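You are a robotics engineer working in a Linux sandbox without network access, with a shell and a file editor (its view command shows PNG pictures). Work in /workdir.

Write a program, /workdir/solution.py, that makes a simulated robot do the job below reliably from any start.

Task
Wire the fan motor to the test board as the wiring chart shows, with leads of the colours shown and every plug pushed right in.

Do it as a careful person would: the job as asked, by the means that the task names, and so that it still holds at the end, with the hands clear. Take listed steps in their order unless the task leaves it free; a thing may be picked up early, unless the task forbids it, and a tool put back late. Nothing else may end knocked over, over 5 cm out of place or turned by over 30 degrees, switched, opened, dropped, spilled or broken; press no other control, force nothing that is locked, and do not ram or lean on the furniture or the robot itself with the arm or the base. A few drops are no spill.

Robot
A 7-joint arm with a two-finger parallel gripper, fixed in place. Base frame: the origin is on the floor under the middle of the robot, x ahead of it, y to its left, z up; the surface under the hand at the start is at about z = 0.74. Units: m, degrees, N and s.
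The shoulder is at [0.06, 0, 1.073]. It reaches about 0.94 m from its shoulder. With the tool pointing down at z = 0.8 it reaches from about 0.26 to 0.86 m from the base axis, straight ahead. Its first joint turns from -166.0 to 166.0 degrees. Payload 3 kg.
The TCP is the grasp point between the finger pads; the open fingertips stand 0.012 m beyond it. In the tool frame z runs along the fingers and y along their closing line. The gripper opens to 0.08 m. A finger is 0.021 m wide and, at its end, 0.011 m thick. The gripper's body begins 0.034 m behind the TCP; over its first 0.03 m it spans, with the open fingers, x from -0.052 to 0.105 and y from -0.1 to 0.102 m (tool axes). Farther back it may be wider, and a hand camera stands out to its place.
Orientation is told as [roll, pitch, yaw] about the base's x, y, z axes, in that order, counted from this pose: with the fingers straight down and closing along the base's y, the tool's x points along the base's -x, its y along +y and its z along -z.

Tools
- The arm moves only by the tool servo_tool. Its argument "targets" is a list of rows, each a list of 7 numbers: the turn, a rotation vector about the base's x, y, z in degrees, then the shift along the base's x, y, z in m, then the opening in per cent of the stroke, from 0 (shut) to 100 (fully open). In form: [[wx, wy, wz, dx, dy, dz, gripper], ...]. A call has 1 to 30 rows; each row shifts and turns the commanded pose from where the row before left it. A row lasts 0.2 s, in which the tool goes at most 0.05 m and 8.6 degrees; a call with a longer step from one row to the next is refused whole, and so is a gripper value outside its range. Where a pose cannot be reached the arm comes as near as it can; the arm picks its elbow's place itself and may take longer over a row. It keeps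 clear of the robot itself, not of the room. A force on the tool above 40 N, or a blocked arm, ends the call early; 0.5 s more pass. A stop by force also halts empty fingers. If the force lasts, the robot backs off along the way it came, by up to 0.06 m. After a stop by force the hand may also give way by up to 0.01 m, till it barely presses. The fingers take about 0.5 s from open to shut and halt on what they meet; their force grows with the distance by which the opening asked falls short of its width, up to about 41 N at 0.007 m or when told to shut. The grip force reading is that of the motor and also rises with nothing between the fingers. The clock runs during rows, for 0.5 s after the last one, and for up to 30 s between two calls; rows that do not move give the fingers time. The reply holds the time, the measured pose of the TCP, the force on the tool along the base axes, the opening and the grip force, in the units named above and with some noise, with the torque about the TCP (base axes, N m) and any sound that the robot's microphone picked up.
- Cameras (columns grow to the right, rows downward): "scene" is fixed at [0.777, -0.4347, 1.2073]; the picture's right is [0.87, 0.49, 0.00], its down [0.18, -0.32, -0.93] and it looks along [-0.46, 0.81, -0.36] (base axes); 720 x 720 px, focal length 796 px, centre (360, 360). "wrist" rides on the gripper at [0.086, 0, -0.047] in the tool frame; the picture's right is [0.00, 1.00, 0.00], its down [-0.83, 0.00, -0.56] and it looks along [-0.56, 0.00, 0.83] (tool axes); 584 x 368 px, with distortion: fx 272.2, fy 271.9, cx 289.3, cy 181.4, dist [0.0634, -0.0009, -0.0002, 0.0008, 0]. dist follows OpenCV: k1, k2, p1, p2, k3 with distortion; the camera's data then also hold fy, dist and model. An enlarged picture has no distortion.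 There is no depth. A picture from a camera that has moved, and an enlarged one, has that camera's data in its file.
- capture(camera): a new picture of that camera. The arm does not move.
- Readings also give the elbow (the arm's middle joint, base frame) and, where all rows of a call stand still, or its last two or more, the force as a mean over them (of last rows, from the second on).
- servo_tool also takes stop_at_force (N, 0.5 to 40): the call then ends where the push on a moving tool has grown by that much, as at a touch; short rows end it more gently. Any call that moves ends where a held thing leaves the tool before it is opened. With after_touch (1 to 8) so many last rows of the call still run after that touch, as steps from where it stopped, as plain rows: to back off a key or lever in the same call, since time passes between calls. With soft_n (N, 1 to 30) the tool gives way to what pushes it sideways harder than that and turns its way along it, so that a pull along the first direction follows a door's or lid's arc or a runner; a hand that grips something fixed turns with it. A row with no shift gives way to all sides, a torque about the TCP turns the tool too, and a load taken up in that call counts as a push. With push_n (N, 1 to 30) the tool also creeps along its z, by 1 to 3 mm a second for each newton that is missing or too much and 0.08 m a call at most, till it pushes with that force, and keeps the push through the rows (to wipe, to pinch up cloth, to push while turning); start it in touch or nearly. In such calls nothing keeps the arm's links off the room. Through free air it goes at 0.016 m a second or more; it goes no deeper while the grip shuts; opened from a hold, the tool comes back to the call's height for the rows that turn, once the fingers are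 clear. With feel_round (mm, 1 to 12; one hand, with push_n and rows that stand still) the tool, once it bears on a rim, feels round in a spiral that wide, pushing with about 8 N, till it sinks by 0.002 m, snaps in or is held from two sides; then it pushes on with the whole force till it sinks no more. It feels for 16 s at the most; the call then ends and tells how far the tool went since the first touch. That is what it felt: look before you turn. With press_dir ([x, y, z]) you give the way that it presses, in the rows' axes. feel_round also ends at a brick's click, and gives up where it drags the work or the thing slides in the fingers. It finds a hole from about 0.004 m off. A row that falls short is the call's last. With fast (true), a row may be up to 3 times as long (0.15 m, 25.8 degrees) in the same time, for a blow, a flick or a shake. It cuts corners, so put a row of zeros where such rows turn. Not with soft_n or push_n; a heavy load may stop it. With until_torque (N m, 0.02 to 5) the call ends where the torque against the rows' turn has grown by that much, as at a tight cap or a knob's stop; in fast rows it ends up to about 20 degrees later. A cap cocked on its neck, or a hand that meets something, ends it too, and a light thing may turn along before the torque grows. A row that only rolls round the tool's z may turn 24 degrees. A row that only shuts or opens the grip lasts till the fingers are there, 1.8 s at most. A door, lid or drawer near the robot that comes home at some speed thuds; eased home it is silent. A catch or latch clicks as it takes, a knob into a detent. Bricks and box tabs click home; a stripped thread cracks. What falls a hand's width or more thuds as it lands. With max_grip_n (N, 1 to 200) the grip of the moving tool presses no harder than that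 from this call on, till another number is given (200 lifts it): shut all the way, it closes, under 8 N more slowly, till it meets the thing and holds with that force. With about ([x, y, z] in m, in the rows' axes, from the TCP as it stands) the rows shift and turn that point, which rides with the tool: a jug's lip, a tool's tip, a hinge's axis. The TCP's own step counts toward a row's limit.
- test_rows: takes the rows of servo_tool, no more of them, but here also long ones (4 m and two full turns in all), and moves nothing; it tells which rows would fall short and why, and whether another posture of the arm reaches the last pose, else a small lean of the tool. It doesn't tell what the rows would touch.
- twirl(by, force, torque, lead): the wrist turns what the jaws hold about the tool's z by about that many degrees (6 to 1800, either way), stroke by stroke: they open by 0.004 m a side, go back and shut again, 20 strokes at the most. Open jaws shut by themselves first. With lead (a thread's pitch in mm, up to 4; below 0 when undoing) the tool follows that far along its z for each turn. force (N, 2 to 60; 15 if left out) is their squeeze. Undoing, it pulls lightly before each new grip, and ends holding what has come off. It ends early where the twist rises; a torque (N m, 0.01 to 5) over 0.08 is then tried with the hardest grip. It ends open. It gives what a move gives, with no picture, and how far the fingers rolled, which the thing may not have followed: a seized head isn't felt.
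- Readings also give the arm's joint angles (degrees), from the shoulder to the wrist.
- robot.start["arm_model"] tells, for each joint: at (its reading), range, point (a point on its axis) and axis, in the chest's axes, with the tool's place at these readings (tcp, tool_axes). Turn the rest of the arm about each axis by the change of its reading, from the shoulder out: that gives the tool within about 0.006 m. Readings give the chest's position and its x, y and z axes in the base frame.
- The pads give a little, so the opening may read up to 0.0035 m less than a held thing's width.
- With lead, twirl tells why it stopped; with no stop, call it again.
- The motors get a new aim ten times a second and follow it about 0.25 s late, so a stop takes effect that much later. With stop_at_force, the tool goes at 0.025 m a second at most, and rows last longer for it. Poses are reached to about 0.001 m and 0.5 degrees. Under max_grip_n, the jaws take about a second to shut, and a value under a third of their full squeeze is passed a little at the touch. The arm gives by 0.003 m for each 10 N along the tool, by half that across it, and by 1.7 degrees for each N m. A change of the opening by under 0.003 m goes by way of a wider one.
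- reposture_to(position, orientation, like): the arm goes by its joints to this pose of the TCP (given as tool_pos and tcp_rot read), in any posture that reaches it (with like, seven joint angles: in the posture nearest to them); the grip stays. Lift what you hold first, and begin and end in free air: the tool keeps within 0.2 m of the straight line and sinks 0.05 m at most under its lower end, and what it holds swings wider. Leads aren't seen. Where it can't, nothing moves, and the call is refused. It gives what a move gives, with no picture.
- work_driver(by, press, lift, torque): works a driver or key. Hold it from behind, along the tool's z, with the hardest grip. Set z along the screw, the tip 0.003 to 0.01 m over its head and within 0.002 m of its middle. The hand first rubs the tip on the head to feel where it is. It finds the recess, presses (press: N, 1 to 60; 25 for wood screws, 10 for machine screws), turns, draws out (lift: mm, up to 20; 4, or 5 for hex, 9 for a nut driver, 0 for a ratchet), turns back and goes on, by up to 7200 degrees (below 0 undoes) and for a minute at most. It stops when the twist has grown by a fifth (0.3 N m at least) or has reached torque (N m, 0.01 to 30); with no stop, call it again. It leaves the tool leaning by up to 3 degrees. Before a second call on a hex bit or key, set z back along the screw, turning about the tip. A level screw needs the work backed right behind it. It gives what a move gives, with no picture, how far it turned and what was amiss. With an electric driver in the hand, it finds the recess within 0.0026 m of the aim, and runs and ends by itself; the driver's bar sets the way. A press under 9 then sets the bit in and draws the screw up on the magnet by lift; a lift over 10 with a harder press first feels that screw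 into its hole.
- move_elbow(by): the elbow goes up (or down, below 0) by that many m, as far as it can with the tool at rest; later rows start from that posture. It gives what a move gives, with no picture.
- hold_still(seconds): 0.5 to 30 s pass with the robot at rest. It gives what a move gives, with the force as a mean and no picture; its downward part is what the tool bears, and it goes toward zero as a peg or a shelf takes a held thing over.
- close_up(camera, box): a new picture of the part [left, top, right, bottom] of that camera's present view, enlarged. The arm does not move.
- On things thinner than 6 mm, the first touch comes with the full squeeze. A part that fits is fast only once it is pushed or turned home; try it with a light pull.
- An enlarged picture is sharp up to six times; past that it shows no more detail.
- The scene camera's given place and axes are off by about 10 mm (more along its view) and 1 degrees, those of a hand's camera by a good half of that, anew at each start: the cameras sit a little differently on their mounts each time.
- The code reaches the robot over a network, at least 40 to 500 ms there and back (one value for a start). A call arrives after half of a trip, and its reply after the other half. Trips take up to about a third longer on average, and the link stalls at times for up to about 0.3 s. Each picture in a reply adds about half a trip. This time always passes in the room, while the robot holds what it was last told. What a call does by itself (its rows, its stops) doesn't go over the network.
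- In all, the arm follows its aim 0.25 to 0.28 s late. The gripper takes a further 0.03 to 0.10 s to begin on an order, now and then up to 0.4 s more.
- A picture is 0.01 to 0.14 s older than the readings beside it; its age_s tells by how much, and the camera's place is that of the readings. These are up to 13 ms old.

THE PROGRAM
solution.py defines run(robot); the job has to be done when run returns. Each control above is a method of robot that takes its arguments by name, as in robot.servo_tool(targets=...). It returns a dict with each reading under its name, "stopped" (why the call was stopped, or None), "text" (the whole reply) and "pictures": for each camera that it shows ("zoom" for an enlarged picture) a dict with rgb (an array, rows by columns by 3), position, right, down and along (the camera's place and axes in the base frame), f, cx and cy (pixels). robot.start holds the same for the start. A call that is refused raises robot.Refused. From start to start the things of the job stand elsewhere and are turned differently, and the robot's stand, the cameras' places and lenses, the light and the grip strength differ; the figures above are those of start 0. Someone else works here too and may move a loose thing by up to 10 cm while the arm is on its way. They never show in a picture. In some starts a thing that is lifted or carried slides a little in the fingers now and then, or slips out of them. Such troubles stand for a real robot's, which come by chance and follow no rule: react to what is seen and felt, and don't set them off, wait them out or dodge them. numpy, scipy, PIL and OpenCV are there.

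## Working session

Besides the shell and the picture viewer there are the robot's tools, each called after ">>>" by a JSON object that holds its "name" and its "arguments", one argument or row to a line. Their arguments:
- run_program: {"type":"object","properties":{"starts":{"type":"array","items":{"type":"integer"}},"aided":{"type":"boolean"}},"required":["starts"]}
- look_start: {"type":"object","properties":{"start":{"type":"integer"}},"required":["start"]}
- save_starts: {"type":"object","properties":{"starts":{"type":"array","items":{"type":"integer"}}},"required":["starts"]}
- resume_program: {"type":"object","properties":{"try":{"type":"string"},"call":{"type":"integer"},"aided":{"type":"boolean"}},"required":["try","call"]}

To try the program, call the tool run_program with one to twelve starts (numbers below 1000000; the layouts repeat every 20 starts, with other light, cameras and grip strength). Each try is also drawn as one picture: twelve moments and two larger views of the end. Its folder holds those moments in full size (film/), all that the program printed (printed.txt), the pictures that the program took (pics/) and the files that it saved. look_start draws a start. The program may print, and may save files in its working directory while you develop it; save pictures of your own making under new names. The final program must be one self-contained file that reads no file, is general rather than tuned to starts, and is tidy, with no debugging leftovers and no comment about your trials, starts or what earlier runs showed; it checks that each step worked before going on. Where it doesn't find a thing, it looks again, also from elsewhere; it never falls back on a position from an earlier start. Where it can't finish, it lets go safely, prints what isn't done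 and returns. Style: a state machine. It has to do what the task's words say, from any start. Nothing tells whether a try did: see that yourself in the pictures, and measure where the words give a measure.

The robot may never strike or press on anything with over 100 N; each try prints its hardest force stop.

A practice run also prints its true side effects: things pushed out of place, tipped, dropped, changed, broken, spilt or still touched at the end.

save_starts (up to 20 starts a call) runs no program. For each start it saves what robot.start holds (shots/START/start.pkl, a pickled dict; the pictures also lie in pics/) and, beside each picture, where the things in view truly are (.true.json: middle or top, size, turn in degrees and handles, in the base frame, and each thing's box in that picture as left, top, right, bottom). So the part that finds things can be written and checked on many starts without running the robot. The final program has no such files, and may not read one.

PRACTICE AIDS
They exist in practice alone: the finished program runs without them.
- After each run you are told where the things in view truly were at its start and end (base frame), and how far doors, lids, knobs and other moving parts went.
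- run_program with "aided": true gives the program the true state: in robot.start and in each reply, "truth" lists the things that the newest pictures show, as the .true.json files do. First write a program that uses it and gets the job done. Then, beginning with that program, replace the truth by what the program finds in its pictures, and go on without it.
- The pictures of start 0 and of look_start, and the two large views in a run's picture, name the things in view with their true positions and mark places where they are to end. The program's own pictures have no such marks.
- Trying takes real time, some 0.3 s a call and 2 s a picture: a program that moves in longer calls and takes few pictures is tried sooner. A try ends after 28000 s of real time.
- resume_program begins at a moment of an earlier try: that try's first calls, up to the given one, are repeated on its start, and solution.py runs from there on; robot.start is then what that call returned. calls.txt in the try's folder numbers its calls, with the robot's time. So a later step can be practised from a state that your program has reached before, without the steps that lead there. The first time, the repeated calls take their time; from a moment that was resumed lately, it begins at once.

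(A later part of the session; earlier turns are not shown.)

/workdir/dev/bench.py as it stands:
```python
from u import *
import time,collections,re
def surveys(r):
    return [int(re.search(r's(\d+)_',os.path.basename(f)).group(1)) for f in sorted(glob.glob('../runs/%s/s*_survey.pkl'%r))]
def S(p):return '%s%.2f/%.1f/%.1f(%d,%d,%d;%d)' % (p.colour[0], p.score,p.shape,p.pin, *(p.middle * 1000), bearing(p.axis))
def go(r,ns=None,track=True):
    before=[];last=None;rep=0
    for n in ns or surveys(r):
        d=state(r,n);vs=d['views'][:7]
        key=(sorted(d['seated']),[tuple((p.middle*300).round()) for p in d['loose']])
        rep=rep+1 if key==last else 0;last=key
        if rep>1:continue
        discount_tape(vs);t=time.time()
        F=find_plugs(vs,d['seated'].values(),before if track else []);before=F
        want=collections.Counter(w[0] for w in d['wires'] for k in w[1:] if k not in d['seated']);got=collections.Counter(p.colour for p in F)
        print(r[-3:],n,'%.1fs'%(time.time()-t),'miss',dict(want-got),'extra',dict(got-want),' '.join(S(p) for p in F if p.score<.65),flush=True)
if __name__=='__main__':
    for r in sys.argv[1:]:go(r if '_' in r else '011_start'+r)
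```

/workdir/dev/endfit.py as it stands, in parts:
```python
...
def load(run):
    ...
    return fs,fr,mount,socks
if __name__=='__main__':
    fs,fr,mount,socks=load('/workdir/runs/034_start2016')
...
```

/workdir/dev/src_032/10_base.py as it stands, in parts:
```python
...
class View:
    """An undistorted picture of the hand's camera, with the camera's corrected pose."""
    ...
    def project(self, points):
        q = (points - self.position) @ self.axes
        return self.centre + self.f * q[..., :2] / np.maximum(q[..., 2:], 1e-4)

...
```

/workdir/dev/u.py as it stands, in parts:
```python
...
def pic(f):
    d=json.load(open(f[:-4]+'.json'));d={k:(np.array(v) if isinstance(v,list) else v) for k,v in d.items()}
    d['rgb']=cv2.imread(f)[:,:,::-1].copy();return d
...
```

View /workdir/v/a.png

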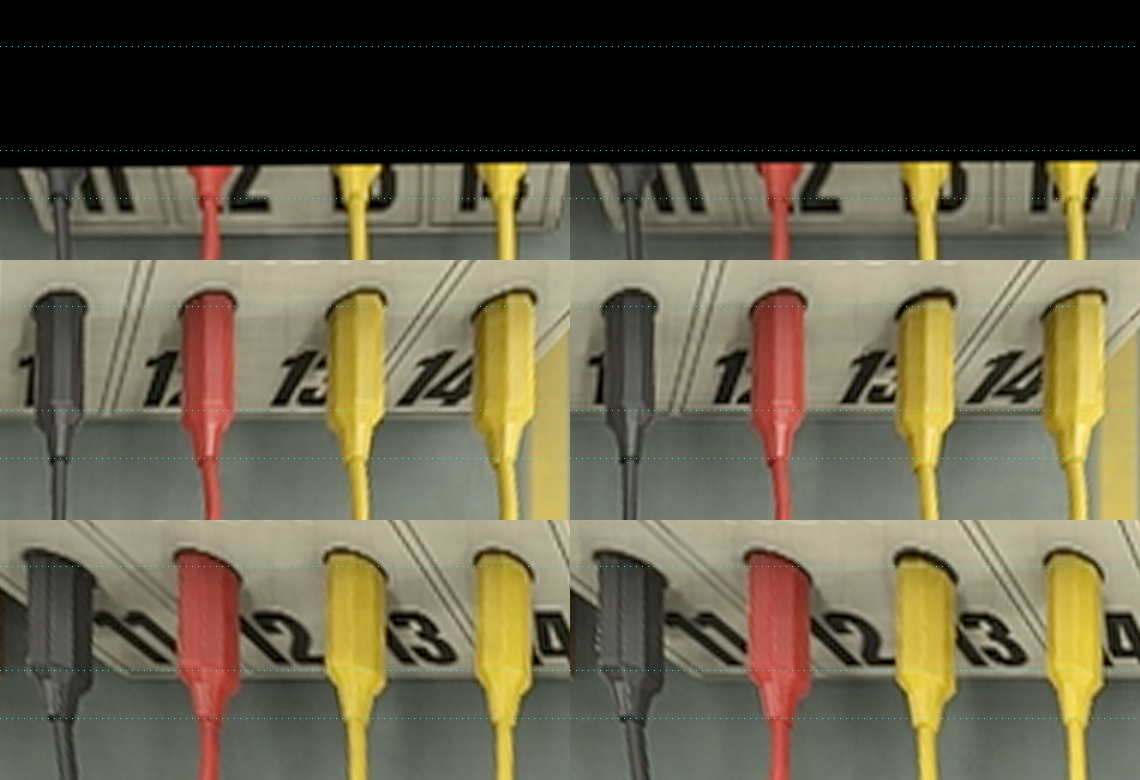

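```bash
cd /workdir; cp solution.py dev/final_034.py; cat dev/mkresume.py; cat dev/seat.py | head -30; grep -n close_up runs/034_start2016/calls.txt | tail -15; sed -n 625,665p runs/034_start2016/calls.txt
```

```text
import sys,pickle,glob,re
run,n=sys.argv[1],int(sys.argv[2])
d=pickle.load(open(glob.glob('/workdir/runs/%s/s%03d_*.pkl'%(run,n))[0],'rb'));d.pop('views')
import numpy as np
def L(x):
    if isinstance(x,np.ndarray):return x.round(6).tolist()
    if isinstance(x,dict):return {int(k) if not isinstance(k,str) else k:L(v) for k,v in x.items()}
    if isinstance(x,(list,tuple)):return [L(v) for v in x]
    if isinstance(x,np.generic):return x.item()
    return x
d['standing']=d['standing'][::5]
print('''
_D=%r
def _fb(self):
    d=_D;fr=Frame(d['origin']);fr.axes=np.array(d['axes']);self.arm.use_frame(fr);self.eye.mount=np.array(d['mount'])
    P=lambda p:Plug(p[0],np.array(p[1]),np.array(p[2]),p[3])
    self.sockets={k:(np.array(v[0]),v[1]) for k,v in d['sockets'].items()};self.standing=np.array(d['standing'])
    self.wires=[Wire(w[0],tuple(w[1:])) for w in d['wires']];self.seated={k:P(p) for k,p in d['seated'].items()}
    self.free_ends={k:P(p) for k,p in d['free_ends'].items()};self.fallback=self.survey
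    return self.survey
Job.find_board=_fb
'''%L(d))
from bench import *
def gone(p,vs,a,b):
    side=unit(np.cross(UP,p.axis));pts=p.at(np.linspace(a,b,10))[:,None]+np.array([-.002,0,.002])[:,None]*side
    P=np.array([v.paint_at(pts) for v in vs]);seen=P[...,COLOURS.index(p.colour)].sum();bare=bareness(P).sum()
    return bare/(seen+bare+6)
out=collections.defaultdict(list)
for r in range(100,110):
    R='011_start%d'%r
    for n in surveys(R)[2:24:3]:
        d=state(R,n);vs=d['views'][:7];discount_tape(vs)
        col={k:w[0] for w in d['wires'] for k in w[1:]}
        for k,(pl,yaw) in d['sockets'].items():
            p=Plug(col[k],pl,heading(yaw));g=gone(p,vs,-.036,-.012)
            out[(col[k],k in d['seated'])].append((round(float(g),2),r,n,k))
for key,v in out.items():
    v.sort(reverse=key[1]);print(key,len(v),v[:9])
out=[]
for r in range(100,110):
    for f in sorted(glob.glob('../runs/011_start%d/s*_approach.pkl'%r))[:22]:
        n=int(os.path.basename(f)[1:4]);d=state('011_start%d'%r,n);out.append((round(float(gone(d['plug'],d['views'],-.024,-.002)),2),r,n,d['plug'].colour))
print(sorted(out)[::-1][:12],len(out))
592:592 1153.0 s close_up
616:616 1194.0 s close_up
618:618 1196.5 s close_up
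620:620 1198.9 s close_up
622:622 1201.3 s close_up
624:624 1203.7 s close_up
626:626 1206.1 s close_up
628:628 1208.5 s close_up
771:771 1423.3 s close_up
773:773 1425.7 s close_up
775:775 1428.1 s close_up
777:777 1430.4 s close_up
779:779 1432.8 s close_up
781:781 1435.2 s close_up
783:783 1437.6 s close_up
625 1205.9 s servo_tool
626 1206.1 s close_up
627 1208.3 s servo_tool
628 1208.5 s close_up
629 1212.2 s servo_tool
630 1213.9 s servo_tool
631 1215.6 s servo_tool
632 1217.5 s servo_tool
633 1218.6 s servo_tool
634 1219.7 s servo_tool
635 1222.1 s servo_tool
636 1223.4 s servo_tool
637 1224.5 s servo_tool
638 1225.8 s servo_tool
639 1227.1 s servo_tool
640 1228.8 s servo_tool
641 1230.5 s servo_tool
642 1232.4 s servo_tool
643 1233.5 s servo_tool
644 1234.6 s servo_tool
645 1236.5 s servo_tool
646 1237.8 s servo_tool
647 1238.9 s servo_tool
648 1240.2 s servo_tool
649 1241.5 s servo_tool
650 1243.2 s servo_tool
651 1244.9 s servo_tool
652 1247.0 s servo_tool
653 1248.1 s servo_tool
654 1249.2 s servo_tool
655 1251.3 s servo_tool
656 1252.6 s servo_tool
657 1253.8 s servo_tool
658 1255.2 s servo_tool
659 1256.5 s servo_tool
660 1258.2 s servo_tool
661 1259.9 s servo_tool
662 1261.8 s servo_tool
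663 1262.9 s servo_tool
664 1264.0 s servo_tool
665 1266.3 s servo_tool
```

```bash
cd /workdir; ls runs/032_start1008 | head -20; grep -A14 -E '^== [0-9]+ press_again' runs/032_start1008/log.txt | head -70 | cut -c1-200
```

```text
calls.txt
film
film.png
joints.txt
log.txt
pics
printed.txt
s002_read_chart.pkl
s003_find_neighbours.pkl
s004_survey.pkl
s006_approach.pkl
s010_lay.pkl
s014_survey.pkl
s016_approach.pkl
s023_survey.pkl
s025_approach.pkl
s029_lay.pkl
s033_survey.pkl
s035_approach.pkl
s042_survey.pkl
== 138 press_again t=1430 real=1804
   t1438 p [ -20.3 -523.7   92.5] aim-p [-1.8  0.8  5.7] [ 0.4 -5.5  0.3] F [ 0.4 -0.6 -0. ] op 0.0213 0.1  
   t1439 p [ -21.9 -522.5   79.6] aim-p [-2.1  0.3  1.4] [ 0.4 -5.5  0.3] F [-0.9 -0.6  1. ] op 0.0213 0.0  
   t1441 p [ -22.7 -523.5   55.2] aim-p [-1.6  0.9 -0.6] [ 0.4 -5.5  0.3] F [-0.4 -0.  -0.1] op 0.0213 0.0  
   t1443 p [ -22.8 -523.5   55.2] aim-p [-1.4  0.9 -0.6] [ 0.4 -5.5  0.2] F [-0.2 -0.4 -0. ] op 0.0115 5.5  
   t1444 p [ -22.8 -523.5   55.1] aim-p [-1.4  0.9 -0.5] [ 0.4 -5.5  0.2] F [ 0.1 -0.2  0. ] op 0.0113 11.4  
   t1445 p [ -22.8 -523.5   55.1] aim-p [-1.4  0.9 -0.5] [ 0.4 -5.5  0.2] F [-0.1 -0.1  0. ] op 0.0112 25.0  
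   t1446 p [ -22.5 -524.    54.6] aim-p [-0.   1.3 -0. ] [ 0.4 -5.5  0.2] F [-2.1 -0.3  1.2] op 0.0112 24.8  stopped in row 5: the force on the tool changed by as much as was aske
   t1448 p [ -22.4 -524.2   55. ] aim-p [-0.1  0.3 -0.4] [ 0.6 -5.   0.7] F [-3.2  1.7  1.6] op 0.0112 24.7  
   t1449 p [ -21.9 -525.2   54.3] aim-p [-0.6  1.2  0.3] [ 0.6 -5.   0.7] F [-1.   0.1  0.3] op 0.0219 0.0  
   t1450 p [ -33.8 -524.5  105.1] aim-p [-0.7  0.6 -0.5] [ 0.6 -5.   0.7] F [ 0.3 -0.3  0.5] op 0.0219 0.1  
!! # P14 0.3
== 139 press_again t=1450 real=1817
   t1451 p [ -19.8 -488.    97.5] aim-p [-2.3  2.1  0.7] [ 0.3 -5.4  0.5] F [0.6 0.6 0.2] op 0.0219 0.1  
   t1453 p [ -22.  -485.1   75.7] aim-p [-2.5  1.2  0.3] [ 0.3 -5.4  0.5] F [-0.1  0.5 -0.3] op 0.0219 0.1  
   t1455 p [ -24.  -484.7   52.4] aim-p [-0.7 -0.   1.1] [ 0.3 -5.4  0.5] F [-0.5 -0.6 -0.2] op 0.0219 0.0  
   t1457 p [ -24.1 -486.1   52.4] aim-p [-0.6  1.3  1.1] [ 0.2 -5.4  0.2] F [ 0.2 -1.5 -0. ] op 0.0118 7.4  
   t1458 p [ -24.  -485.8   52.4] aim-p [-0.7  1.1  1.1] [ 0.1 -5.4 -0.1] F [-0.5 -3.5  0.3] op 0.0114 11.3  
   t1459 p [ -24.  -486.    52.4] aim-p [-0.7  1.2  1.1] [-0.  -5.4  0.1] F [-0.9 -4.1  0.1] op 0.0112 24.5  
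   t1460 p [ -23.8 -486.6   52.3] aim-p [-0.   1.9  1.2] [ 0.1 -5.   0. ] F [-1.  -3.7  0.3] op 0.0111 25.0  stopped in row 6: the force on the tool changed by as much as was aske
   t1462 p [ -23.8 -486.8   52.5] aim-p [-0.   0.1 -0.2] [ 0.2 -4.6  0.3] F [-1.8 -2.7  2.1] op 0.0111 24.5  
   t1463 p [ -23.9 -485.8   51.2] aim-p [ 0.1 -0.8  1.1] [ 0.3 -4.6  0.3] F [-0.1 -0.3  0.4] op 0.0219 0.0  
   t1464 p [ -35.  -488.    98.8] aim-p [-0.8  1.3  3.5] [ 0.2 -4.6  0.3] F [ 0.5 -0.2  0.2] op 0.0219 0.0  
!! # P13 0.2
== 140 press_again t=1464 real=1829
   t1466 p [ -21.3 -447.3   98.1] aim-p [-0.9 -1.6  0.1] [ 0.1 -5.4  0.7] F [ 0.3  0.4 -0.2] op 0.0219 0.0  
   t1467 p [ -22.3 -450.4   74.9] aim-p [-0.8 -0.2  0.5] [ 0.1 -5.3  0.6] F [-0.4  0.4 -0.7] op 0.0219 0.0  
   t1469 p [ -21.8 -448.4   52.9] aim-p [-1.2 -0.7  0.8] [ 0.1 -5.4  0.6] F [-0.8 -0.   0.5] op 0.0219 0.0  
   t1471 p [ -21.5 -449.6   52.7] aim-p [-1.5  0.5  1. ] [ 0.1 -5.4  0.5] F [ 0.3 -1.1 -0.1] op 0.0117 4.8  
   t1472 p [ -21.5 -449.6   52.7] aim-p [-1.5  0.4  1. ] [-0.  -5.5  0.4] F [-1.1 -2.5  1.8] op 0.0113 11.6  
   t1473 p [ -21.5 -449.4   52.7] aim-p [-1.5  0.3  1. ] [-0.  -5.5  0.2] F [-0.4 -2.6  0.8] op 0.0109 24.5  
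   t1474 p [ -21.3 -449.8   52.2] aim-p [-0.   0.7  1.5] [-0.  -5.4  0.3] F [-1.7 -1.6  1.1] op 0.0109 24.6  stopped in row 5: the force on the tool changed by as much as was aske
   t1476 p [ -21.3 -450.1   52.4] aim-p [-0.1  0.4 -0.2] [ 0.1 -5.1  0.7] F [-1.6 -1.   2. ] op 0.0109 24.7  
   t1477 p [ -21.5 -449.9   51.2] aim-p [0.2 0.1 1. ] [ 0.1 -5.1  0.7] F [ 0.2 -0.1  0.5] op 0.0222 0.2  
   t1478 p [ -31.7 -450.8  101.2] aim-p [-1.7  1.   1. ] [ 0.1 -5.1  0.7] F [0.  0.  0.8] op 0.0222 0.1  
!! # P12 0.2
== 141 press_again t=1478 real=1841
   t1480 p [ -21.7 -413.8   97.9] aim-p [-0.5  1.8  0.3] [-0.  -5.6  0.6] F [ 0.3  0.2 -0.1] op 0.0222 0.1  
   t1481 p [ -22.5 -410.8   74.6] aim-p [-0.2  0.7  1. ] [-0.  -5.6  0.6] F [-0.4 -0.1 -0.3] op 0.0222 0.0  
   t1483 p [ -21.3 -411.3   52.2] aim-p [-1.   0.1  2. ] [-0.  -5.6  0.6] F [ 0.8 -0.4 -0.1] op 0.0222 0.0  
   t1485 p [ -21.5 -412.4   52.2] aim-p [-0.9  1.2  2. ] [-0.1 -5.6  0.4] F [-0.3 -1.6  0.2] op 0.0117 8.7  
   t1486 p [ -21.5 -412.3   52.1] aim-p [-0.9  1.1  2.1] [ 0.3 -5.7  0.1] F [-0.7 -2.7  0.2] op 0.0116 11.2  
   t1487 p [ -21.4 -412.4   52.1] aim-p [-0.9  1.1  2.1] [ 0.3 -5.7  0.1] F [-1.  -2.8  0.2] op 0.011 24.7  
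   t1488 p [ -21.3 -412.7   52.2] aim-p [-0.   1.4  2. ] [ 0.4 -5.3  0.1] F [-3.3 -1.   0. ] op 0.011 25.1  stopped in row 5: the force on the tool changed by as much as was aske
   t1490 p [ -21.2 -412.9   52.4] aim-p [-0.1  0.2 -0.2] [ 0.5 -5.   0.4] F [-2.6 -0.9  1.2] op 0.011 25.1  
   t1491 p [ -21.1 -412.6   51.3] aim-p [-0.2 -0.1  0.9] [ 0.5 -5.   0.4] F [-0.3  0.1  0.3] op 0.0219 0.1  
   t1492 p [ -31.5 -413.9  100.8] aim-p [-1.7  1.2  1.4] [ 0.5 -5.   0.4] F [ 0.1 -0.3 -0.1] op 0.0219 0.0  
!! # P11 0.1
== 142 press_again t=1492 real=1852
   t1494 p [ -21.4 -332.1   95.1] aim-p [-0.6 -0.9  2.9] [ 0.4 -5.5  0.3] F [0.3 0.8 0. ] op 0.0219 0.1  
   t1496 p [ -23.3 -334.3   77.4] aim-p [0.6 0.4 0.5] [ 0.4 -5.5  0.3] F [-0.6  0.7 -0.7] op 0.0219 0.1  
   t1497 p [ -19.9 -331.3   52.5] aim-p [-1.5 -1.2  1. ] [ 0.4 -5.4  0.3] F [-0.8  0.4 -0.2] op 0.0219 0.0  
   t1499 p [ -19.9 -333.2   53.2] aim-p [-1.5  0.6  0.3] [ 0.2 -5.6  0.1] F [ 1.2 -2.7  0.1] op 0.0119 4.3  
   t1500 p [ -19.9 -333.5   53.1] aim-p [-1.5  0.9  0.4] [ 0.  -5.8  0.2] F [ 2.7 -4.3 -0. ] op 0.0114 11.0  
   t1501 p [ -19.9 -333.6   53.1] aim-p [-1.5  1.   0.4] [ 0.3 -5.8  0.2] F [ 2.2 -4.3 -0. ] op 0.0109 24.6  
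   t1503 p [ -19.5 -333.6   53.2] aim-p [-0.   1.   0.3] [ 0.3 -5.3 -0.1] F [-2.3 -2.9  0.4] op 0.0109 25.1  stopped in row 5: the force on the tool changed by as much as was aske
   t1504 p [ -19.4 -333.8   53.4] aim-p [-0.1  0.2 -0.2] [ 0.4 -4.9  0.3] F [-1.5 -2.6  0.8] op 0.0109 25.0  
   t1505 p [ -19.2 -332.7   53.4] aim-p [-0.2 -0.9 -0.2] [ 0.4 -4.9  0.3] F [-0.1 -0.3  0.2] op 0.022 0.2  
   t1507 p [ -31.5 -333.3  101.2] aim-p [ 0.  -0.3  2. ] [ 0.3 -4.9  0.3] F [ 0.  -0.7 -0.1] op 0.022 0.1  
!! # P10 0.4
== 143 press_again t=1507 real=1862
   t1508 p [ -21.4 -293.9   95.3] aim-p [-0.6 -2.1  2.7] [ 0.2 -5.4  0.4] F [ 0.1  0.6 -0.3] op 0.022 0.1  
   t1510 p [ -22.9 -299.7   75.8] aim-p [0.2 1.6 1.9] [ 0.2 -5.4  0.3] F [0.7 0.  0.1] op 0.022 0.1  
   t1511 p [ -22.8 -295.5   54.2] aim-p [1.  1.1 0.7] [ 0.2 -5.3  0.3] F [-0.6 -0.4  0.7] op 0.022 0.0  
   t1513 p [ -22.6 -296.3   54.5] aim-p [0.9 1.9 0.4] [ 0.1 -5.4  0.2] F [-0.4 -1.4 -0.2] op 0.0114 3.9  
   t1514 p [ -22.7 -296.3   54.5] aim-p [0.9 1.9 0.4] [ 0.1 -5.4  0.1] F [-1.2 -2.3 -0. ] op 0.0111 11.2  
   t1515 p [ -22.7 -296.4   54.5] aim-p [0.9 2.  0.4] [-0.  -5.3  0.4] F [-0.5 -3.   0.1] op 0.0112 25.4  
   t1517 p [ -22.5 -296.5   54.3] aim-p [-0.   2.1  0.6] [ 0.  -5.1  0.2] F [-2.8 -3.6  3. ] op 0.0112 25.1  stopped in row 4: the force on the tool changed by as much as was aske
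   t1518 p [ -22.4 -296.8   54.5] aim-p [-0.1  0.3 -0.2] [ 0.1 -4.7  0.6] F [-5.4 -0.7  3.3] op 0.0112 25.5  
   t1519 p [ -22.4 -296.8   54.5] aim-p [-0.1  0.3 -0.2] [ 0.1 -4.6  0.6] F [-0.2 -0.2  0. ] op 0.0219 0.1  
```

```bash
cd /workdir/dev; cat > endcmp.py <<'E'
from endfit import *
from multiprocessing import Pool
def patch(v,s):
    x,y=np.meshgrid(np.arange(-0.048,0.012,0.0001),np.arange(-0.0045,0.0046,0.0005))
    P=s+np.dstack([x,y,0*x]);q=v.project(P).astype(np.float32)
    if q.min()<0 or q[...,1].max()>367 or q[...,0].max()>583:return None
    return cv2.remap(np.log(v.rgb.astype(np.float32)+8),q,None,cv2.INTER_CUBIC)
def one(run):
    fs,fr,mount,socks=load(run)
    num=[int(os.path.basename(f).split('_')[0]) for f in fs]
    k=max(i for i in range(1,len(num)) if num[i]-num[i-1]>60)
    A=[View(pic(f),fr,mount) for f in fs[k-7:k]];B=[View(pic(f),fr,mount) for f in fs[-7:]]
    out=[]
    for s in socks:
        ds=[]
        for b in sorted(B,key=lambda v:np.linalg.norm(v.position-s))[:3]:
            a=min(A,key=lambda v:np.linalg.norm(v.position-b.position))
            if np.linalg.norm(a.position-b.position)>0.02:continue
            pa,pb=patch(a,s),patch(b,s)
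            if pa is None or pb is None:continue
            ga,gb=[np.gradient(cv2.GaussianBlur(p,(0,0),sigmaX=4,sigmaY=.5),axis=1) for p in (pa,pb)]
            sh=np.arange(-40,41)
            c=[(ga[:,70:250]*gb[:,70+d:250+d]).sum()/np.sqrt((gb[:,70+d:250+d]**2).sum()) for d in sh]
            ds.append(sh[np.argmax(c)]*0.1)
        out.append(np.median(ds) if ds else np.nan)
    return run[-9:]+' '+' '.join('%5.1f'%d for d in out)
if __name__=='__main__':
    with Pool(6) as p:
        for l in p.imap(one,sys.argv[1:]):print(l)
E
python3 endcmp.py /workdir/runs/03[234]_*
cat > /workdir/solution.py <<'E'
def show(tag, r):
    print(tag, {k: r.get(k) for k in ("time", "tool_pos", "tcp_rot", "force", "mean force", "torque", "opening", "grasp_force", "heard", "stopped")})


def run(robot):
    show("start", robot.start)
    d = 0.016 / 9 * 0.7071
    r = robot.servo_tool(targets=[[0, 0, 0, d, d, 0, 0]] * 9, stop_at_force=21.0)
    show("push", r)
    print(r["text"])
    r = robot.servo_tool(targets=[[0, 0, 0, 0, 0, 0, 0]] * 3)
    show("rest", r)
    r = robot.servo_tool(targets=[[0, 0, 0, 0, 0, 0, 27.5]], max_grip_n=200)
    show("open", r)
E
```

```text
start1008   0.1   0.2   0.2   0.4   0.4   0.0   0.0  -0.2   0.2   0.3   0.4  -0.1   0.1   0.1
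start1010   0.2   0.1   0.2   0.4   1.1   0.1   0.3   0.2   0.2   0.3  -0.1   0.2  -0.1  -0.1
start1021   0.2   0.2   0.2  -0.1   0.1  -0.1  -0.3  -0.4   0.5  -0.3  -0.2  -0.3  -0.2  -0.2
start1037  -0.5  -0.2   0.0  -0.3  -0.2   0.1   0.0  -0.2  -0.1  -0.1  -0.2  -0.2  -0.0   0.0
start1044  -0.8  -0.2   0.1  -0.5   0.0  -0.2  -0.2  -0.2   0.2  -0.1  -0.1  -0.2   0.0   0.1
start1046  -0.1  -0.2  -0.1  -0.4  -0.3  -0.3  -0.3  -0.2   0.4   0.1   0.3   0.2   0.2   0.7
start1063  -0.3   0.2   0.5   0.2   0.2   0.1   0.1   0.2   0.3   0.2   0.1  -0.2   0.4   0.3
start1069  -0.1   0.0   0.0  -0.1  -0.2  -0.2  -0.4  -0.2  -0.2  -0.2   0.0   0.1  -0.2  -0.3
start1076   0.2   0.2   0.2   0.2   0.1   0.2   0.2   0.1   0.2   0.1   0.0   0.1   0.2   0.2
start1092  -0.2   0.0  -0.2  -0.2   0.1  -0.1   0.1   0.2   0.3   0.2   0.1   0.5   0.2   0.1
_start180  -0.1  -0.1   0.1   0.0   0.2   0.1   0.3  -0.2  -0.1  -0.1  -0.1   0.0  -0.2   0.4
_start206   0.3   0.2   0.3   0.2   0.2   0.1  -0.1  -0.1  -0.3  -0.3   0.2  -0.2  -0.2  -0.2
start2001   0.7   0.1   0.5   0.3   0.1   0.4  -0.2   0.2  -0.2  -0.2  -0.1  -0.2  -0.1  -0.2
start2002  -0.4  -0.2   0.2  -0.2   0.0  -0.3   0.4  -0.2   0.2   0.6   0.0  -0.1   0.4   0.4
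start2003  -0.2  -0.3   0.0  -0.1   0.1   0.0   0.1   0.1   0.5   0.0   0.2   0.1   0.2   0.7
start2004   0.0   0.2   0.3   0.2  -0.5   0.2   0.2   0.1   0.2   0.0   0.3   0.4  -0.1   0.4
start2005   0.4   0.6   0.3   0.4   0.0   0.5   0.1  -0.1   0.4  -0.2   0.2  -0.2   0.4   0.2
start2006  -0.3  -0.1   0.1  -0.1   0.1  -0.3   0.0   0.1   0.5   0.4   0.5   0.4   0.4   0.0
start2007  -0.1   0.1  -0.2  -0.3  -0.1   0.2   0.1  -0.1   0.4  -0.1   1.4   0.3   0.2   0.2
start2008   0.3   0.1   0.1   0.2   0.3   1.2  -0.2  -0.6  -0.4   0.2   0.1   0.2  -0.1  -0.2
start2009   0.2   0.4   0.3   0.2   0.4   0.7   0.1   0.4  -0.1   0.5   0.2   0.4   0.6   0.8
start2010   0.1   0.1   0.0  -0.1   0.0  -0.1  -0.7  -0.3   1.1  -0.5   0.1   0.1  -0.2  -0.3
start2011   0.5   0.2  -0.1   0.1   0.8  -0.1   0.1   0.1   0.1   0.0   0.1   0.2  -0.1  -0.6
start2012   0.0   0.5  -0.2   0.4   0.2  -0.3   0.1   0.0   0.4  -0.1  -0.4  -0.2   0.1   0.1
start2013   0.5   0.3   0.2   0.4   0.3   0.2   0.6   0.4   0.2   0.1   0.0   0.2  -0.2   0.1
start2014   0.0   0.1  -0.4  -0.2   0.4  -0.1  -0.1  -0.3  -0.4   0.1   0.0   0.2  -0.2   0.2
start2015   0.0   0.2  -0.2  -0.2   0.1   0.2  -0.2   0.2   0.6   0.5  -0.2   1.6   0.0   0.6
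start2016   0.7   0.0  -0.9  -0.4   0.2   0.2  -0.1  -0.7  -0.4  -0.2  -0.2  -0.2  -1.6  -0.1
start2017  -0.5  -0.5  -0.7  -0.6  -0.1   0.0  -0.4  -0.2  -0.5  -0.2  -0.5  -0.1  -0.3   0.2
start2018   0.7   0.2   0.4   0.6   0.0   0.3   0.5  -0.1  -0.1   0.2   0.1   0.1  -0.0  -0.1
start2019   0.1   0.4   0.4   0.1  -0.1  -0.2  -0.1   0.1   0.0  -0.1   0.2   0.3   0.0   0.1
start2020   0.0  -0.3   0.1  -0.2  -0.1  -0.2   0.0   0.1   0.1  -0.2   0.1  -0.2  -0.1   0.0
start3006   0.2  -0.1  -0.2   0.1   0.1   0.5  -0.1   0.3  -0.0   0.0   0.8   1.1   0.0   0.3
start3009   0.2   0.0  -0.1  -0.1   0.5   0.0   0.2   0.1   0.1  -0.1   0.1   0.1   0.1   0.2
start3011   0.2   0.1   0.0   0.2   0.0   0.2   0.2   0.0  -0.1   0.1  -0.1   0.5   0.4   0.2
start3015  -0.3  -0.2   0.1  -0.4  -0.7  -0.1  -0.4  -0.2  -0.1  -0.2   0.0   0.1   0.1   0.1
```

>>> {"name": "resume_program", "arguments": {
  "try": "034_start2016",
  "call": 644
}}

```text
start 2016: the program ran to its end; ended at 1239 s after 3 calls; force stops 0; side effects: none; picture: runs/035_start2016/film.png
truly, at the start (base frame, m): red test lead middle [0.204, 0.576, 0.742]; red plug middle [0.266, 0.694, 0.746], turned -37.0 degrees; red plug middle [0.298, 0.67, 0.746], turned -37.0 degrees; yellow test lead middle [0.27, 0.487, 0.742]; yellow plug middle [0.319, 0.61, 0.746], turned -27.0 degrees; yellow plug middle [0.354, 0.59, 0.746], turned -30.0 degrees; red test lead middle [0.362, 0.474, 0.742]; red plug middle [0.438, 0.583, 0.746], turned -41.0 degrees; red plug middle [0.467, 0.554, 0.746], turned -51.0 degrees; black test lead middle [0.417, 0.433, 0.742]; black plug middle [0.496, 0.54, 0.746], turned -45.0 degrees; black plug middle [0.524, 0.512, 0.746], turned -45.0 degrees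; red test lead middle [0.447, 0.328, 0.742]; red plug middle [0.518, 0.439, 0.746], turned -40.0 degrees; red plug middle [0.549, 0.413, 0.746], turned -40.0 degrees; yellow test lead middle [0.432, 0.234, 0.741]
truly, at the end (base frame, m): red test lead middle [0.306, 0.59, 0.755]; red plug middle [0.454, 0.627, 0.785], turned 135.0 degrees; red plug middle [0.343, 0.716, 0.749], turned 124.0 degrees; yellow test lead middle [0.568, 0.362, 0.761]; yellow plug middle [0.72, 0.362, 0.785], turned 135.0 degrees; yellow plug middle [0.559, 0.523, 0.785], turned -45.0 degrees; red test lead middle [0.379, 0.53, 0.754]; red plug middle [0.429, 0.654, 0.785], turned -45.0 degrees; red plug middle [0.507, 0.575, 0.785], turned -45.0 degrees; black test lead middle [0.501, 0.412, 0.763]; black plug middle [0.642, 0.441, 0.785], turned -45.0 degrees; black plug middle [0.533, 0.549, 0.785], turned 135.0 degrees; red test lead middle [0.501, 0.432, 0.773]; red plug middle [0.668, 0.415, 0.785], turned 135.0 degrees; red plug middle [0.481, 0.601, 0.785], turned -45.0 degrees; yellow test lead middle [0.557, 0.359, 0.761]
start {'time': 1233.0, 'tool_pos': [0.6815, 0.3762, 0.7915], 'tcp_rot': [1.0, -3.7, 44.8], 'force': [-0.3, -0.3, 0.3], 'mean force': [-0.15, -0.14, 0.02], 'torque': [0.04, 0.01, 0.02], 'opening': 0.0112, 'grasp_force': 13.8, 'heard': None, 'stopped': None}
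push {'time': 1235.3, 'tool_pos': [0.686, 0.3804, 0.7901], 'tcp_rot': [1.1, -3.2, 45.0], 'force': [-1.8, -1.0, -0.1], 'mean force': None, 'torque': [0.07, 0.15, -0.01], 'opening': 0.0112, 'grasp_force': 13.4, 'heard': None, 'stopped': "stopped in row 8: the force on the tool changed by as much as was asked; the commanded pose now lies on the row's line, as far along as the tool got"}
time: 1235.3
tool_pos: [0.686, 0.3804, 0.7901]
tcp_rot: [1.1, -3.2, 45.0]
force: [-1.8, -1.0, -0.1]
torque: [0.07, 0.15, -0.01]
opening: 0.0112
grasp_force: 13.4
joint angles: [23.5, 53.0, 9.5, 81.4, -8.2, 43.4, -10.1]
elbow: [0.33, 0.1326, 1.1996]
joints allow a turn about the tool's z of: [150.0, -220.0]
chest position: [0.0001, -0.0, 1.0731]
chest axes: [[1.0, 0.0, 0.0], [0.0, 1.0, 0.0], [0.0, 0.0, 1.0]]
stopped in row 8: the force on the tool changed by as much as was asked; the commanded pose now lies on the row's line, as far along as the tool got
rest {'time': 1237.4, 'tool_pos': [0.6859, 0.3805, 0.7902], 'tcp_rot': [0.9, -3.4, 44.6], 'force': [1.0, 0.5, -1.2], 'mean force': [0.87, 0.54, -0.29], 'torque': [-0.03, 0.11, 0.04], 'opening': 0.0113, 'grasp_force': 13.7, 'heard': None, 'stopped': None}
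open {'time': 1239.2, 'tool_pos': [0.6857, 0.3806, 0.7913], 'tcp_rot': [0.9, -3.4, 44.6], 'force': [0.4, -0.4, 0.2], 'mean force': [0.1, 0.18, -0.79], 'torque': [-0.02, 0.0, -0.02], 'opening': 0.0221, 'grasp_force': 0.1, 'heard': None, 'stopped': None}
```

```bash
cd /workdir; cp dev/final_034.py solution.py; python3 - <<'E'
import glob,re
import numpy as np
for f in sorted(glob.glob('runs/0[23]*/log.txt')):
    t=open(f).read()
    blocks=re.split(r'(?m)^== ',t)
    g=[];ev=[]
    for b in blocks:
        if re.match(r'\d+ press_again',b):
            m=re.search(r'# P(\d+) (\S+)',b)
            L=[l for l in b.split('\n') if l.startswith('   t')]
            for i,l in enumerate(L):
                mm=re.search(r'op (\S+) (\S+) (.*)',l)
                if 'stopped in row' in l and float(mm.group(1))<0.013: g.append(float(mm.group(2)))
            if 'snap' in b or 'pop' in b: ev.append((m.group(1),m.group(2),'snap' if 'snap' in b else 'pop'))
            elif m and m.group(2)!='None' and float(m.group(2))>0.9: ev.append((m.group(1),m.group(2)))
    if g: print(f.split('/')[1],len(g),np.round(np.percentile(g,[0,50,100])),ev)
E
```

```text
020_start154 14 [27. 28. 28.] []
020_start156 14 [38. 43. 44.] []
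020_start158 14 [29. 31. 32.] []
020_start159 14 [34. 35. 35.] []
020_start160 14 [34. 38. 38.] [('2', '1.5')]
020_start166 14 [28. 37. 37.] [('12', '-0.7', 'pop')]
020_start167 14 [28. 29. 30.] []
020_start169 14 [38. 39. 39.] []
021_start161 14 [17. 17. 18.] [('14', '4.9'), ('13', '1.8'), ('12', '1.8'), ('11', '1.3'), ('10', '4.2'), ('9', '3.0'), ('8', '2.8'), ('7', '4.4'), ('6', '3.0'), ('5', '2.5'), ('4', '1.7'), ('3', '2.3'), ('2', '2.0'), ('1', '5.6')]
021_start162 14 [17. 28. 28.] []
021_start163 7 [33. 36. 37.] []
021_start164 14 [28. 29. 32.] []
021_start165 14 [15. 17. 18.] [('13', '1.3'), ('12', '1.1'), ('10', '1.1'), ('9', '1.6'), ('8', '1.2'), ('7', '1.6'), ('6', '1.3'), ('5', '1.1'), ('4', '1.5'), ('3', '6.4'), ('2', '2.5'), ('1', '1.0')]
021_start168 14 [14. 15. 15.] [('14', '5.2'), ('13', '5.2'), ('12', '5.4'), ('11', '5.8'), ('10', '3.6'), ('9', '3.7'), ('8', '4.9'), ('7', '2.4'), ('6', '4.3'), ('5', '3.6'), ('4', '4.3'), ('3', '3.1'), ('2', '2.9'), ('1', '9.5')]
021_start170 14 [38. 43. 43.] []
021_start171 14 [32. 34. 38.] []
021_start172 14 [39. 40. 46.] []
021_start173 14 [39. 42. 44.] []
021_start174 14 [26. 29. 29.] []
021_start186 14 [35. 40. 41.] []
022_start176 14 [34. 38. 38.] [('4', '1.8')]
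022_start177 14 [27. 30. 31.] []
022_start178 14 [36. 41. 41.] [('3', '1.6')]
022_start179 14 [34. 38. 38.] []
022_start180 14 [31. 35. 36.] []
022_start181 14 [28. 29. 33.] []
022_start182 13 [15. 16. 16.] [('14', '5.0'), ('13', '5.2'), ('12', '4.8'), ('11', '4.9'), ('10', '5.9'), ('9', '4.4'), ('8', '5.9'), ('7', '4.5'), ('6', '5.9'), ('5', '4.3'), ('4', '3.8'), ('3', '6.9'), ('2', '5.6'), ('1', '9.9')]
022_start183 14 [30. 34. 34.] []
022_start187 14 [36. 39. 41.] []
022_start189 14 [27. 30. 31.] [('8', '1.7')]
022_start206 14 [14. 15. 16.] [('13', '1.2'), ('12', '1.1'), ('11', '1.7'), ('10', '1.3'), ('9', '1.4'), ('8', '1.6'), ('7', '1.6'), ('6', '1.2'), ('5', '3.3'), ('4', '2.9'), ('3', '1.1'), ('2', '1.8'), ('1', '1.6')]
030_start1002 14 [38. 43. 43.] []
030_start1005 14 [18. 28. 29.] [('13', '1.4'), ('10', '5.2'), ('9', '3.3'), ('8', '6.2'), ('6', '4.2')]
030_start1011 14 [33. 33. 37.] []
030_start1015 14 [37. 38. 43.] [('2', '1.0')]
030_start1026 13 [34. 38. 39.] []
030_start1033 14 [18. 29. 29.] [('14', '1.0'), ('13', '5.2'), ('5', '2.3')]
030_start1053 14 [26. 29. 29.] []
030_start1060 14 [30. 34. 34.] []
030_start1077 14 [33. 34. 37.] []
030_start1085 14 [39. 42. 44.] []
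030_start175 14 [29. 30. 34.] []
032_start1008 14 [24. 25. 25.] []
032_start1010 14 [38. 43. 43.] [('5', '1.1')]
032_start1021 14 [23. 23. 24.] [('13', '1.1')]
032_start1037 14 [24. 24. 24.] []
032_start1044 14 [23. 23. 23.] []
032_start1046 14 [28. 29. 30.] []
032_start1063 11 [36. 38. 42.] []
032_start1069 14 [38. 43. 44.] []
032_start1076 14 [27. 27. 27.] []
032_start1092 14 [21. 22. 23.] []
032_start180 14 [31. 35. 35.] []
032_start206 14 [23. 24. 25.] []
```

```bash
cd /workdir; tail -22 runs/035_start2016/calls.txt; head -5 runs/035_start2016/calls.txt; head -5 runs/034_start2016/calls.txt; grep -B12 -A6 'pop' runs/020_start166/log.txt | cut -c1-190 | tail -40; grep -B1 -A12 'press_again' runs/032_start1010/log.txt | grep -B11 'P5 ' | cut -c1-170
```

```text
626 1204.0 s close_up
627 1206.3 s servo_tool
628 1206.4 s close_up
629 1210.2 s servo_tool
630 1211.9 s servo_tool
631 1213.6 s servo_tool
632 1215.5 s servo_tool
633 1216.6 s servo_tool
634 1217.7 s servo_tool
635 1220.4 s servo_tool
636 1221.7 s servo_tool
637 1222.8 s servo_tool
638 1224.2 s servo_tool
639 1225.5 s servo_tool
640 1227.2 s servo_tool
641 1228.9 s servo_tool
642 1230.8 s servo_tool
643 1231.9 s servo_tool
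644 1233.0 s servo_tool
645 1235.3 s servo_tool
646 1237.4 s servo_tool
647 1239.2 s servo_tool
1 3.0 s servo_tool
2 3.2 s close_up
3 3.5 s close_up
4 6.8 s servo_tool
5 6.9 s close_up
1 3.0 s servo_tool
2 3.2 s close_up
3 3.5 s close_up
4 6.8 s servo_tool
5 7.0 s close_up
   t1926 p [ -20.5 -486.8   52.8] aim-p [-1.   0.4 -0.3] [ 0.2 -5.7  0. ] F [-1.5  0.5  0.5] op 0.0219 0.1  
   t1928 p [ -34.2 -487.1  103.4] aim-p [ 0.7  0.8 -0.9] [ 0.2 -5.8  0. ] F [ 0.8 -0.4 -0.1] op 0.0219 0.0  
!! # P13 0.1
== 196 press_again t=1928 real=1879
   t1929 p [ -21.9 -449.4   98.4] aim-p [ 0.2  0.4 -0.7] [ 0.  -6.2  0. ] F [0.  0.5 0.1] op 0.0219 0.0  
   t1931 p [ -21.3 -448.9   74. ] aim-p [-0.2  0.4  0.1] [ 0.  -6.2 -0.1] F [-0.8  0.1 -0.3] op 0.0219 0.2  
   t1932 p [ -20.9 -450.    59.9] aim-p [-0.8  1.4  0. ] [ 0.  -6.2 -0.1] F [-0.9 -0.2  1.7] op 0.022 0.5  stopped in row 5: the force on the tool changed by as much as was aske
   t1934 p [ -20.7 -450.    56.8] aim-p [-1.1  1.4  0. ] [ 0.  -6.2 -0.1] F [-1.4  0.6  1.9] op 0.022 0.5  stopped in row 2: the force on the tool changed by as much as was aske
   t1935 p [ -21.  -449.2   54.6] aim-p [-0.8  0.6 -1.8] [-0.1 -6.3  0. ] F [-1.6  0.5  4.1] op 0.0219 0.1  
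   t1936 p [ -21.4 -448.7   53.3] aim-p [-0.4  0.1 -0.5] [ 0.1 -6.1  0.2] F [-0.9  1.   3.1] op 0.0163 6.8  
!! HARD 2: the force on the tool passed its limit at 40 N (the readings a
!! heard pop
   t1938 p [ -21.9 -440.9   54.5] aim-p [0. 0. 0.] [ 0.6 -5.7  0. ] F [-2.2  5.   5. ] op 0.0124 34.5 pop stopped in row 2: the force on the tool passed its limit at 40 N (the 
   t1940 p [ -22.6 -439.9   57.3] aim-p [ 0.  -1.  -2.8] [ 0.9 -5.2 -0.3] F [-6.6  4.4  9.2] op 0.0108 28.5  stopped in row 5: the force on the tool changed by as much as was aske
   t1941 p [ -21.4 -440.1   61.8] aim-p [-1.2  0.2 -4.5] [ 0.7 -5.6  0.1] F [-4.2  4.6  9. ] op 0.0059 11.1  
   t1943 p [ -21.1 -440.    63.7] aim-p [-1.5  0.1 -6.4] [ 0.8 -5.7  0.2] F [-1.  -0.1  1.1] op 0.0217 0.1  
   t1945 p [ -33.6 -441.3  107.5] aim-p [-1.   1.4 -0.2] [ 1.  -5.3 -0.4] F [-0.6  0.3 -0.9] op 0.0218 0.2  
!! # P12 -0.7
== 197 press_again t=1945 real=1901
--
== 221 choose t=2323 real=2185
    red [ -13. -185.   45.] yaw 0 -> (6, 12) cost 0.70 gap 0.024 [ 0. -6.  0.] [ -21.3 -185.    53. ] entry [-1.  0. 14.] plug in 0.7
== 222 approach t=2323 real=2189
   t2342 p [ -23.7 -182.4  108. ] aim-p [ 0.9 -2.6 -1. ] [ 0.2 -5.9 -0.4] F [ 0.4  0.4 -0.1] op 0.0799 0.1  
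== 223 reach t=2342 real=2195
   t2344 p [ -23.9 -182.1   82.9] aim-p [ 1.1 -2.9 -0.9] [-0.1 -6.2 -0.4] F [-0.   0.1 -0. ] op 0.0 28.5  
   t2346 p [ -23.2 -185.3   66.4] aim-p [ 1.5 -2.7 -0.3] [ 0.  -6.1 -0.4] F [-0.2 -0.8  0.4] op 0.0 29.4  
   t2347 p [ -23.3 -185.2   66.5] aim-p [ 1.6 -2.7 -0.4] [-0.1 -6.1 -0.4] F [-0.2  0.   0. ] op 0.0243 0.1  
   t2349 p [ -20.8 -185.5   53.4] aim-p [ 1.  -2.3 -0.8] [-0.1 -6.1 -0.4] F [-0.6 -0.4  0. ] op 0.0243 0.0  
== 224 take t=2349 real=2197
   t2351 p [ -20.8 -185.2   53.4] aim-p [ 1.  -2.5 -0.8] [ 0.  -6.1 -0.3] F [-0.   0.1 -0. ] op 0.0116 7.7  
   t2352 p [ -20.8 -185.2   53.4] aim-p [ 1.  -2.5 -0.8] [ 0.  -6.1 -0.3] F [-0.1  0.1 -0.1] op 0.011 17.3  
!! heard pop
   t2354 p [ -47.9 -183.5   54.7] aim-p [ 0.9 -1.7 -1.3] [ 0.  -6.1 -0.3] F [ 1.2  0.1 -0.2] op 0.011 16.8 pop 
   t2356 p [ -47.6 -182.6   74.7] aim-p [ 0.6 -2.6 -1.3] [-0.1 -6.1 -0.3] F [-0.3 -0.1 -0.4] op 0.011 17.1  
   t2357 p [ -47.6 -182.6   74.5] aim-p [ 0.6 -2.6 -1.1] [ 0.  -6.1 -0.3] F [-0.   0.1 -0.1] op 0.0109 36.9  
== 225 unplug t=2357 real=2203
== 226 lift t=2357 real=2203
   t2361 p [-100.9 -182.9  121. ] aim-p [ 0.9 -2.3 -1. ] [ 0.1 27.8 -0.4] F [-0.5  0.2  0.4] op 0.0109 36.1  
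   t2369 p [-100.5 -182.7  320.7] aim-p [ 0.5 -2.5 -0.7] [ 0.2 27.7 -0.4] F [-0.2 -0.8 -0.9] op 0.0109 37.0  
== 147 press_again t=1460 real=1636
   t1462 p [ -21.8 -148.8   98.4] aim-p [-0.2  0.8 -0.4] [-0.1 -6.   0.1] F [ 0.5  0.4 -0.2] op 0.0217 0.0  
   t1464 p [ -20.9 -147.7   74.6] aim-p [-1.3  0.4  0.1] [-0.1 -6.   0.1] F [0.4 0.9 0.2] op 0.0217 0.0  
   t1466 p [ -22.1 -148.9   52.2] aim-p [-1.1  1.3  0.9] [ 0.  -6.   0.1] F [0.1 0.2 0.3] op 0.0217 0.0  
   t1468 p [ -22.3 -147.7   52.4] aim-p [-1.   0.2  0.7] [ 0.1 -6.1  0.3] F [ 0.9  1.8 -0. ] op 0.0114 8.3  
   t1469 p [ -22.2 -147.7   52.4] aim-p [-1.1  0.1  0.7] [ 0.2 -6.1  0.2] F [ 0.4  4.4 -0.2] op 0.011 17.6  
   t1470 p [ -22.3 -147.6   52.3] aim-p [-1.   0.   0.8] [ 0.1 -6.1  0.2] F [-0.3  4.5  0.8] op 0.0109 38.0  
   t1472 p [ -21.2 -147.1   52.5] aim-p [-0.  -0.5  0.6] [-0.1 -5.8  0.1] F [-3.   0.4  3.4] op 0.0109 37.9  stopped in row 6: the force on the tool changed by as much as
   t1474 p [ -21.2 -147.1   52.5] aim-p [0. 0. 0.] [-0.1 -5.8  0.1] F [-3.4  0.1  2.8] op 0.0109 38.1  
   t1476 p [ -21.2 -147.1   52.5] aim-p [0. 0. 0.] [-0.1 -5.8  0.1] F [-0.   0.   0.2] op 0.0219 0.1  
   t1477 p [ -32.8 -147.2  101.2] aim-p [-0.5  0.1  1.3] [-0.1 -5.8  0.1] F [-0.2  0.1 -0.6] op 0.0219 0.0  
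!! # P5 1.1
```

```bash
cat > /workdir/solution.py <<'E'
import numpy as np
def show(tag, r):
    p = np.array(r["tool_pos"]); f = np.array(r.get("mean force") or r["force"])
    print(tag, "x %.1f" % ((p[0] + p[1]) * 707.1), "F %.1f" % ((f[0] + f[1]) * .7071), r["opening"], r["grasp_force"], r.get("heard") or "", (r.get("stopped") or "")[:30])


def plug(robot):
    r = robot.capture(camera="scene")
    t = r["truth"]; t = t["things"] if isinstance(t, dict) else t
    out = []
    for th in t:
        if th["name"] == "yellow plug":
            c = th.get("centre") or th.get("middle")
            out.append("%.3f:%.1f" % (c[0], (c[0] + c[1]) * 707.1))
    return " ".join(sorted(out))


def run(robot):
    Z = [0, 0, 0, 0, 0, 0]
    for seq in ([200], [7, 200], [7, 13, 200, 200], [7, 10, 200], [7, 11, 200], [7, 12, 200], [7, 13, 7, 200], [7, 13, 3, 200], [7, 200]):
        robot.servo_tool(targets=[Z + [27.5]], max_grip_n=200)
        out = []
        for f in seq:
            r = robot.servo_tool(targets=[Z + [0]] * 2, max_grip_n=f)
            out.append((f, r["grasp_force"], r["opening"]))
        print(out)
    print(plug(robot))
    for way in (-1, 1):
        for k in range(16):
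            d = way * 0.0005 * .7071
            r = robot.servo_tool(targets=[[0, 0, 0, d, d, 0, 0]] + [Z + [0]] * 3)
            show(plug(robot), r)
E
```

```text
(no output)
```

>>> {"name": "resume_program", "arguments": {
  "try": "034_start2016",
  "call": 644,
  "aided": true
}}

```text
start 2016: the program ran to its end; ended at 1337 s after 100 calls; force stops 0; side effects: tb yellow a is still touched; picture: runs/036_start2016/film.png
truly, at the start (base frame, m): red test lead middle [0.204, 0.576, 0.742]; red plug middle [0.266, 0.694, 0.746], turned -37.0 degrees; red plug middle [0.298, 0.67, 0.746], turned -37.0 degrees; yellow test lead middle [0.27, 0.487, 0.742]; yellow plug middle [0.319, 0.61, 0.746], turned -27.0 degrees; yellow plug middle [0.354, 0.59, 0.746], turned -30.0 degrees; red test lead middle [0.362, 0.474, 0.742]; red plug middle [0.438, 0.583, 0.746], turned -41.0 degrees; red plug middle [0.467, 0.554, 0.746], turned -51.0 degrees; black test lead middle [0.417, 0.433, 0.742]; black plug middle [0.496, 0.54, 0.746], turned -45.0 degrees; black plug middle [0.524, 0.512, 0.746], turned -45.0 degrees; red test lead middle [0.447, 0.328, 0.742]; red plug middle [0.518, 0.439, 0.746], turned -40.0 degrees; red plug middle [0.549, 0.413, 0.746], turned -40.0 degrees; yellow test lead middle [0.432, 0.234, 0.741]
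truly, at the end (base frame, m): red test lead middle [0.306, 0.59, 0.755]; red plug middle [0.454, 0.627, 0.785], turned 135.0 degrees; red plug middle [0.343, 0.716, 0.749], turned 124.0 degrees; yellow test lead middle [0.568, 0.361, 0.761]; yellow plug middle [0.72, 0.362, 0.785], turned 135.0 degrees; yellow plug middle [0.559, 0.523, 0.785], turned -45.0 degrees; red test lead middle [0.379, 0.53, 0.754]; red plug middle [0.429, 0.654, 0.785], turned -45.0 degrees; red plug middle [0.507, 0.575, 0.785], turned -45.0 degrees; black test lead middle [0.501, 0.412, 0.763]; black plug middle [0.642, 0.441, 0.785], turned -45.0 degrees; black plug middle [0.533, 0.549, 0.785], turned 135.0 degrees; red test lead middle [0.501, 0.432, 0.773]; red plug middle [0.668, 0.415, 0.785], turned 135.0 degrees; red plug middle [0.481, 0.601, 0.785], turned -45.0 degrees; yellow test lead middle [0.556, 0.358, 0.761]
[(200, 21.1, 0.0111)]
[(7, 8.2, 0.0113), (200, 21.2, 0.0111)]
[(7, 8.4, 0.0118), (13, 13.0, 0.0113), (200, 13.1, 0.0113), (200, 13.3, 0.0113)]
[(7, 8.0, 0.0116), (10, 9.8, 0.0115), (200, 21.2, 0.0112)]
[(7, 8.4, 0.0114), (11, 9.7, 0.0113), (200, 21.4, 0.0111)]
[(7, 7.9, 0.0115), (12, 9.6, 0.0114), (200, 21.0, 0.0109)]
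[(7, 8.0, 0.0118), (13, 13.3, 0.0114), (7, 6.9, 0.0115), (200, 20.4, 0.0111)]
[(7, 8.2, 0.0115), (13, 12.7, 0.0111), (3, 3.5, 0.0118), (200, 20.9, 0.011)]
[(7, 8.5, 0.0115), (200, 21.1, 0.0108)]
0.559:765.1 0.720:765.1
0.559:765.1 0.720:765.1 x 748.5 F 3.5 0.0108 21.1  
0.559:765.1 0.720:765.1 x 748.4 F 3.6 0.0107 21.4  
0.559:765.1 0.720:765.1 x 748.3 F 6.0 0.0107 21.4  
0.559:765.1 0.720:765.1 x 748.3 F 6.0 0.0107 21.0  
0.559:765.1 0.720:765.1 x 748.0 F 6.9 0.0107 21.1  
0.559:765.1 0.720:765.1 x 748.0 F 6.9 0.0107 21.3  
0.559:765.1 0.720:765.1 x 746.3 F 6.5 0.0107 21.2  
0.559:765.1 0.720:765.1 x 746.3 F 6.3 0.0107 21.2  
0.559:765.1 0.720:765.1 x 746.3 F 6.4 0.0107 20.8  
0.559:765.1 0.720:765.1 x 745.9 F 6.8 0.0107 20.6  
0.559:765.1 0.720:765.1 x 743.7 F 4.7 0.0107 21.2  
0.559:765.1 0.720:765.1 x 743.7 F 3.4 0.0107 20.4  
0.559:765.1 0.720:765.1 x 741.5 F 2.2 0.0107 21.1  
0.559:765.1 0.720:765.1 x 740.8 F 2.3 0.0107 21.3  
0.559:765.1 0.720:765.1 x 740.8 F 2.3 0.0107 20.7  
0.559:765.1 0.720:765.1 x 740.0 F 2.0 0.0107 21.3  
0.559:765.1 0.720:765.1 x 740.0 F 2.2 0.0107 21.4  
0.559:765.1 0.720:765.1 x 740.3 F -1.7 0.0107 21.5  
0.559:765.1 0.720:765.1 x 740.3 F -1.8 0.0107 21.4  
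0.559:765.1 0.720:765.1 x 741.0 F -2.1 0.0107 21.1  
0.559:765.1 0.720:765.1 x 741.0 F -2.1 0.0107 21.2  
0.559:765.1 0.720:765.1 x 741.6 F -2.4 0.0107 21.7  
0.559:765.1 0.720:765.1 x 742.0 F -3.2 0.0107 21.2  
0.559:765.1 0.720:765.1 x 742.9 F -5.1 0.0107 21.0  
0.559:765.1 0.720:765.1 x 743.4 F -6.3 0.0107 21.0  
0.559:765.1 0.720:765.1 x 743.8 F -7.3 0.0107 21.3  
0.559:765.1 0.720:765.1 x 743.9 F -7.6 0.0107 21.0  
0.559:765.1 0.720:765.1 x 745.1 F -7.2 0.0107 21.0  
0.559:765.1 0.720:765.1 x 745.1 F -6.8 0.0107 21.1  
0.559:765.1 0.720:765.1 x 745.4 F -7.0 0.0107 21.0  
0.559:765.1 0.720:765.1 x 746.1 F -7.0 0.0107 20.8  
0.559:765.1 0.720:765.1 x 746.5 F -6.9 0.0107 21.1
```

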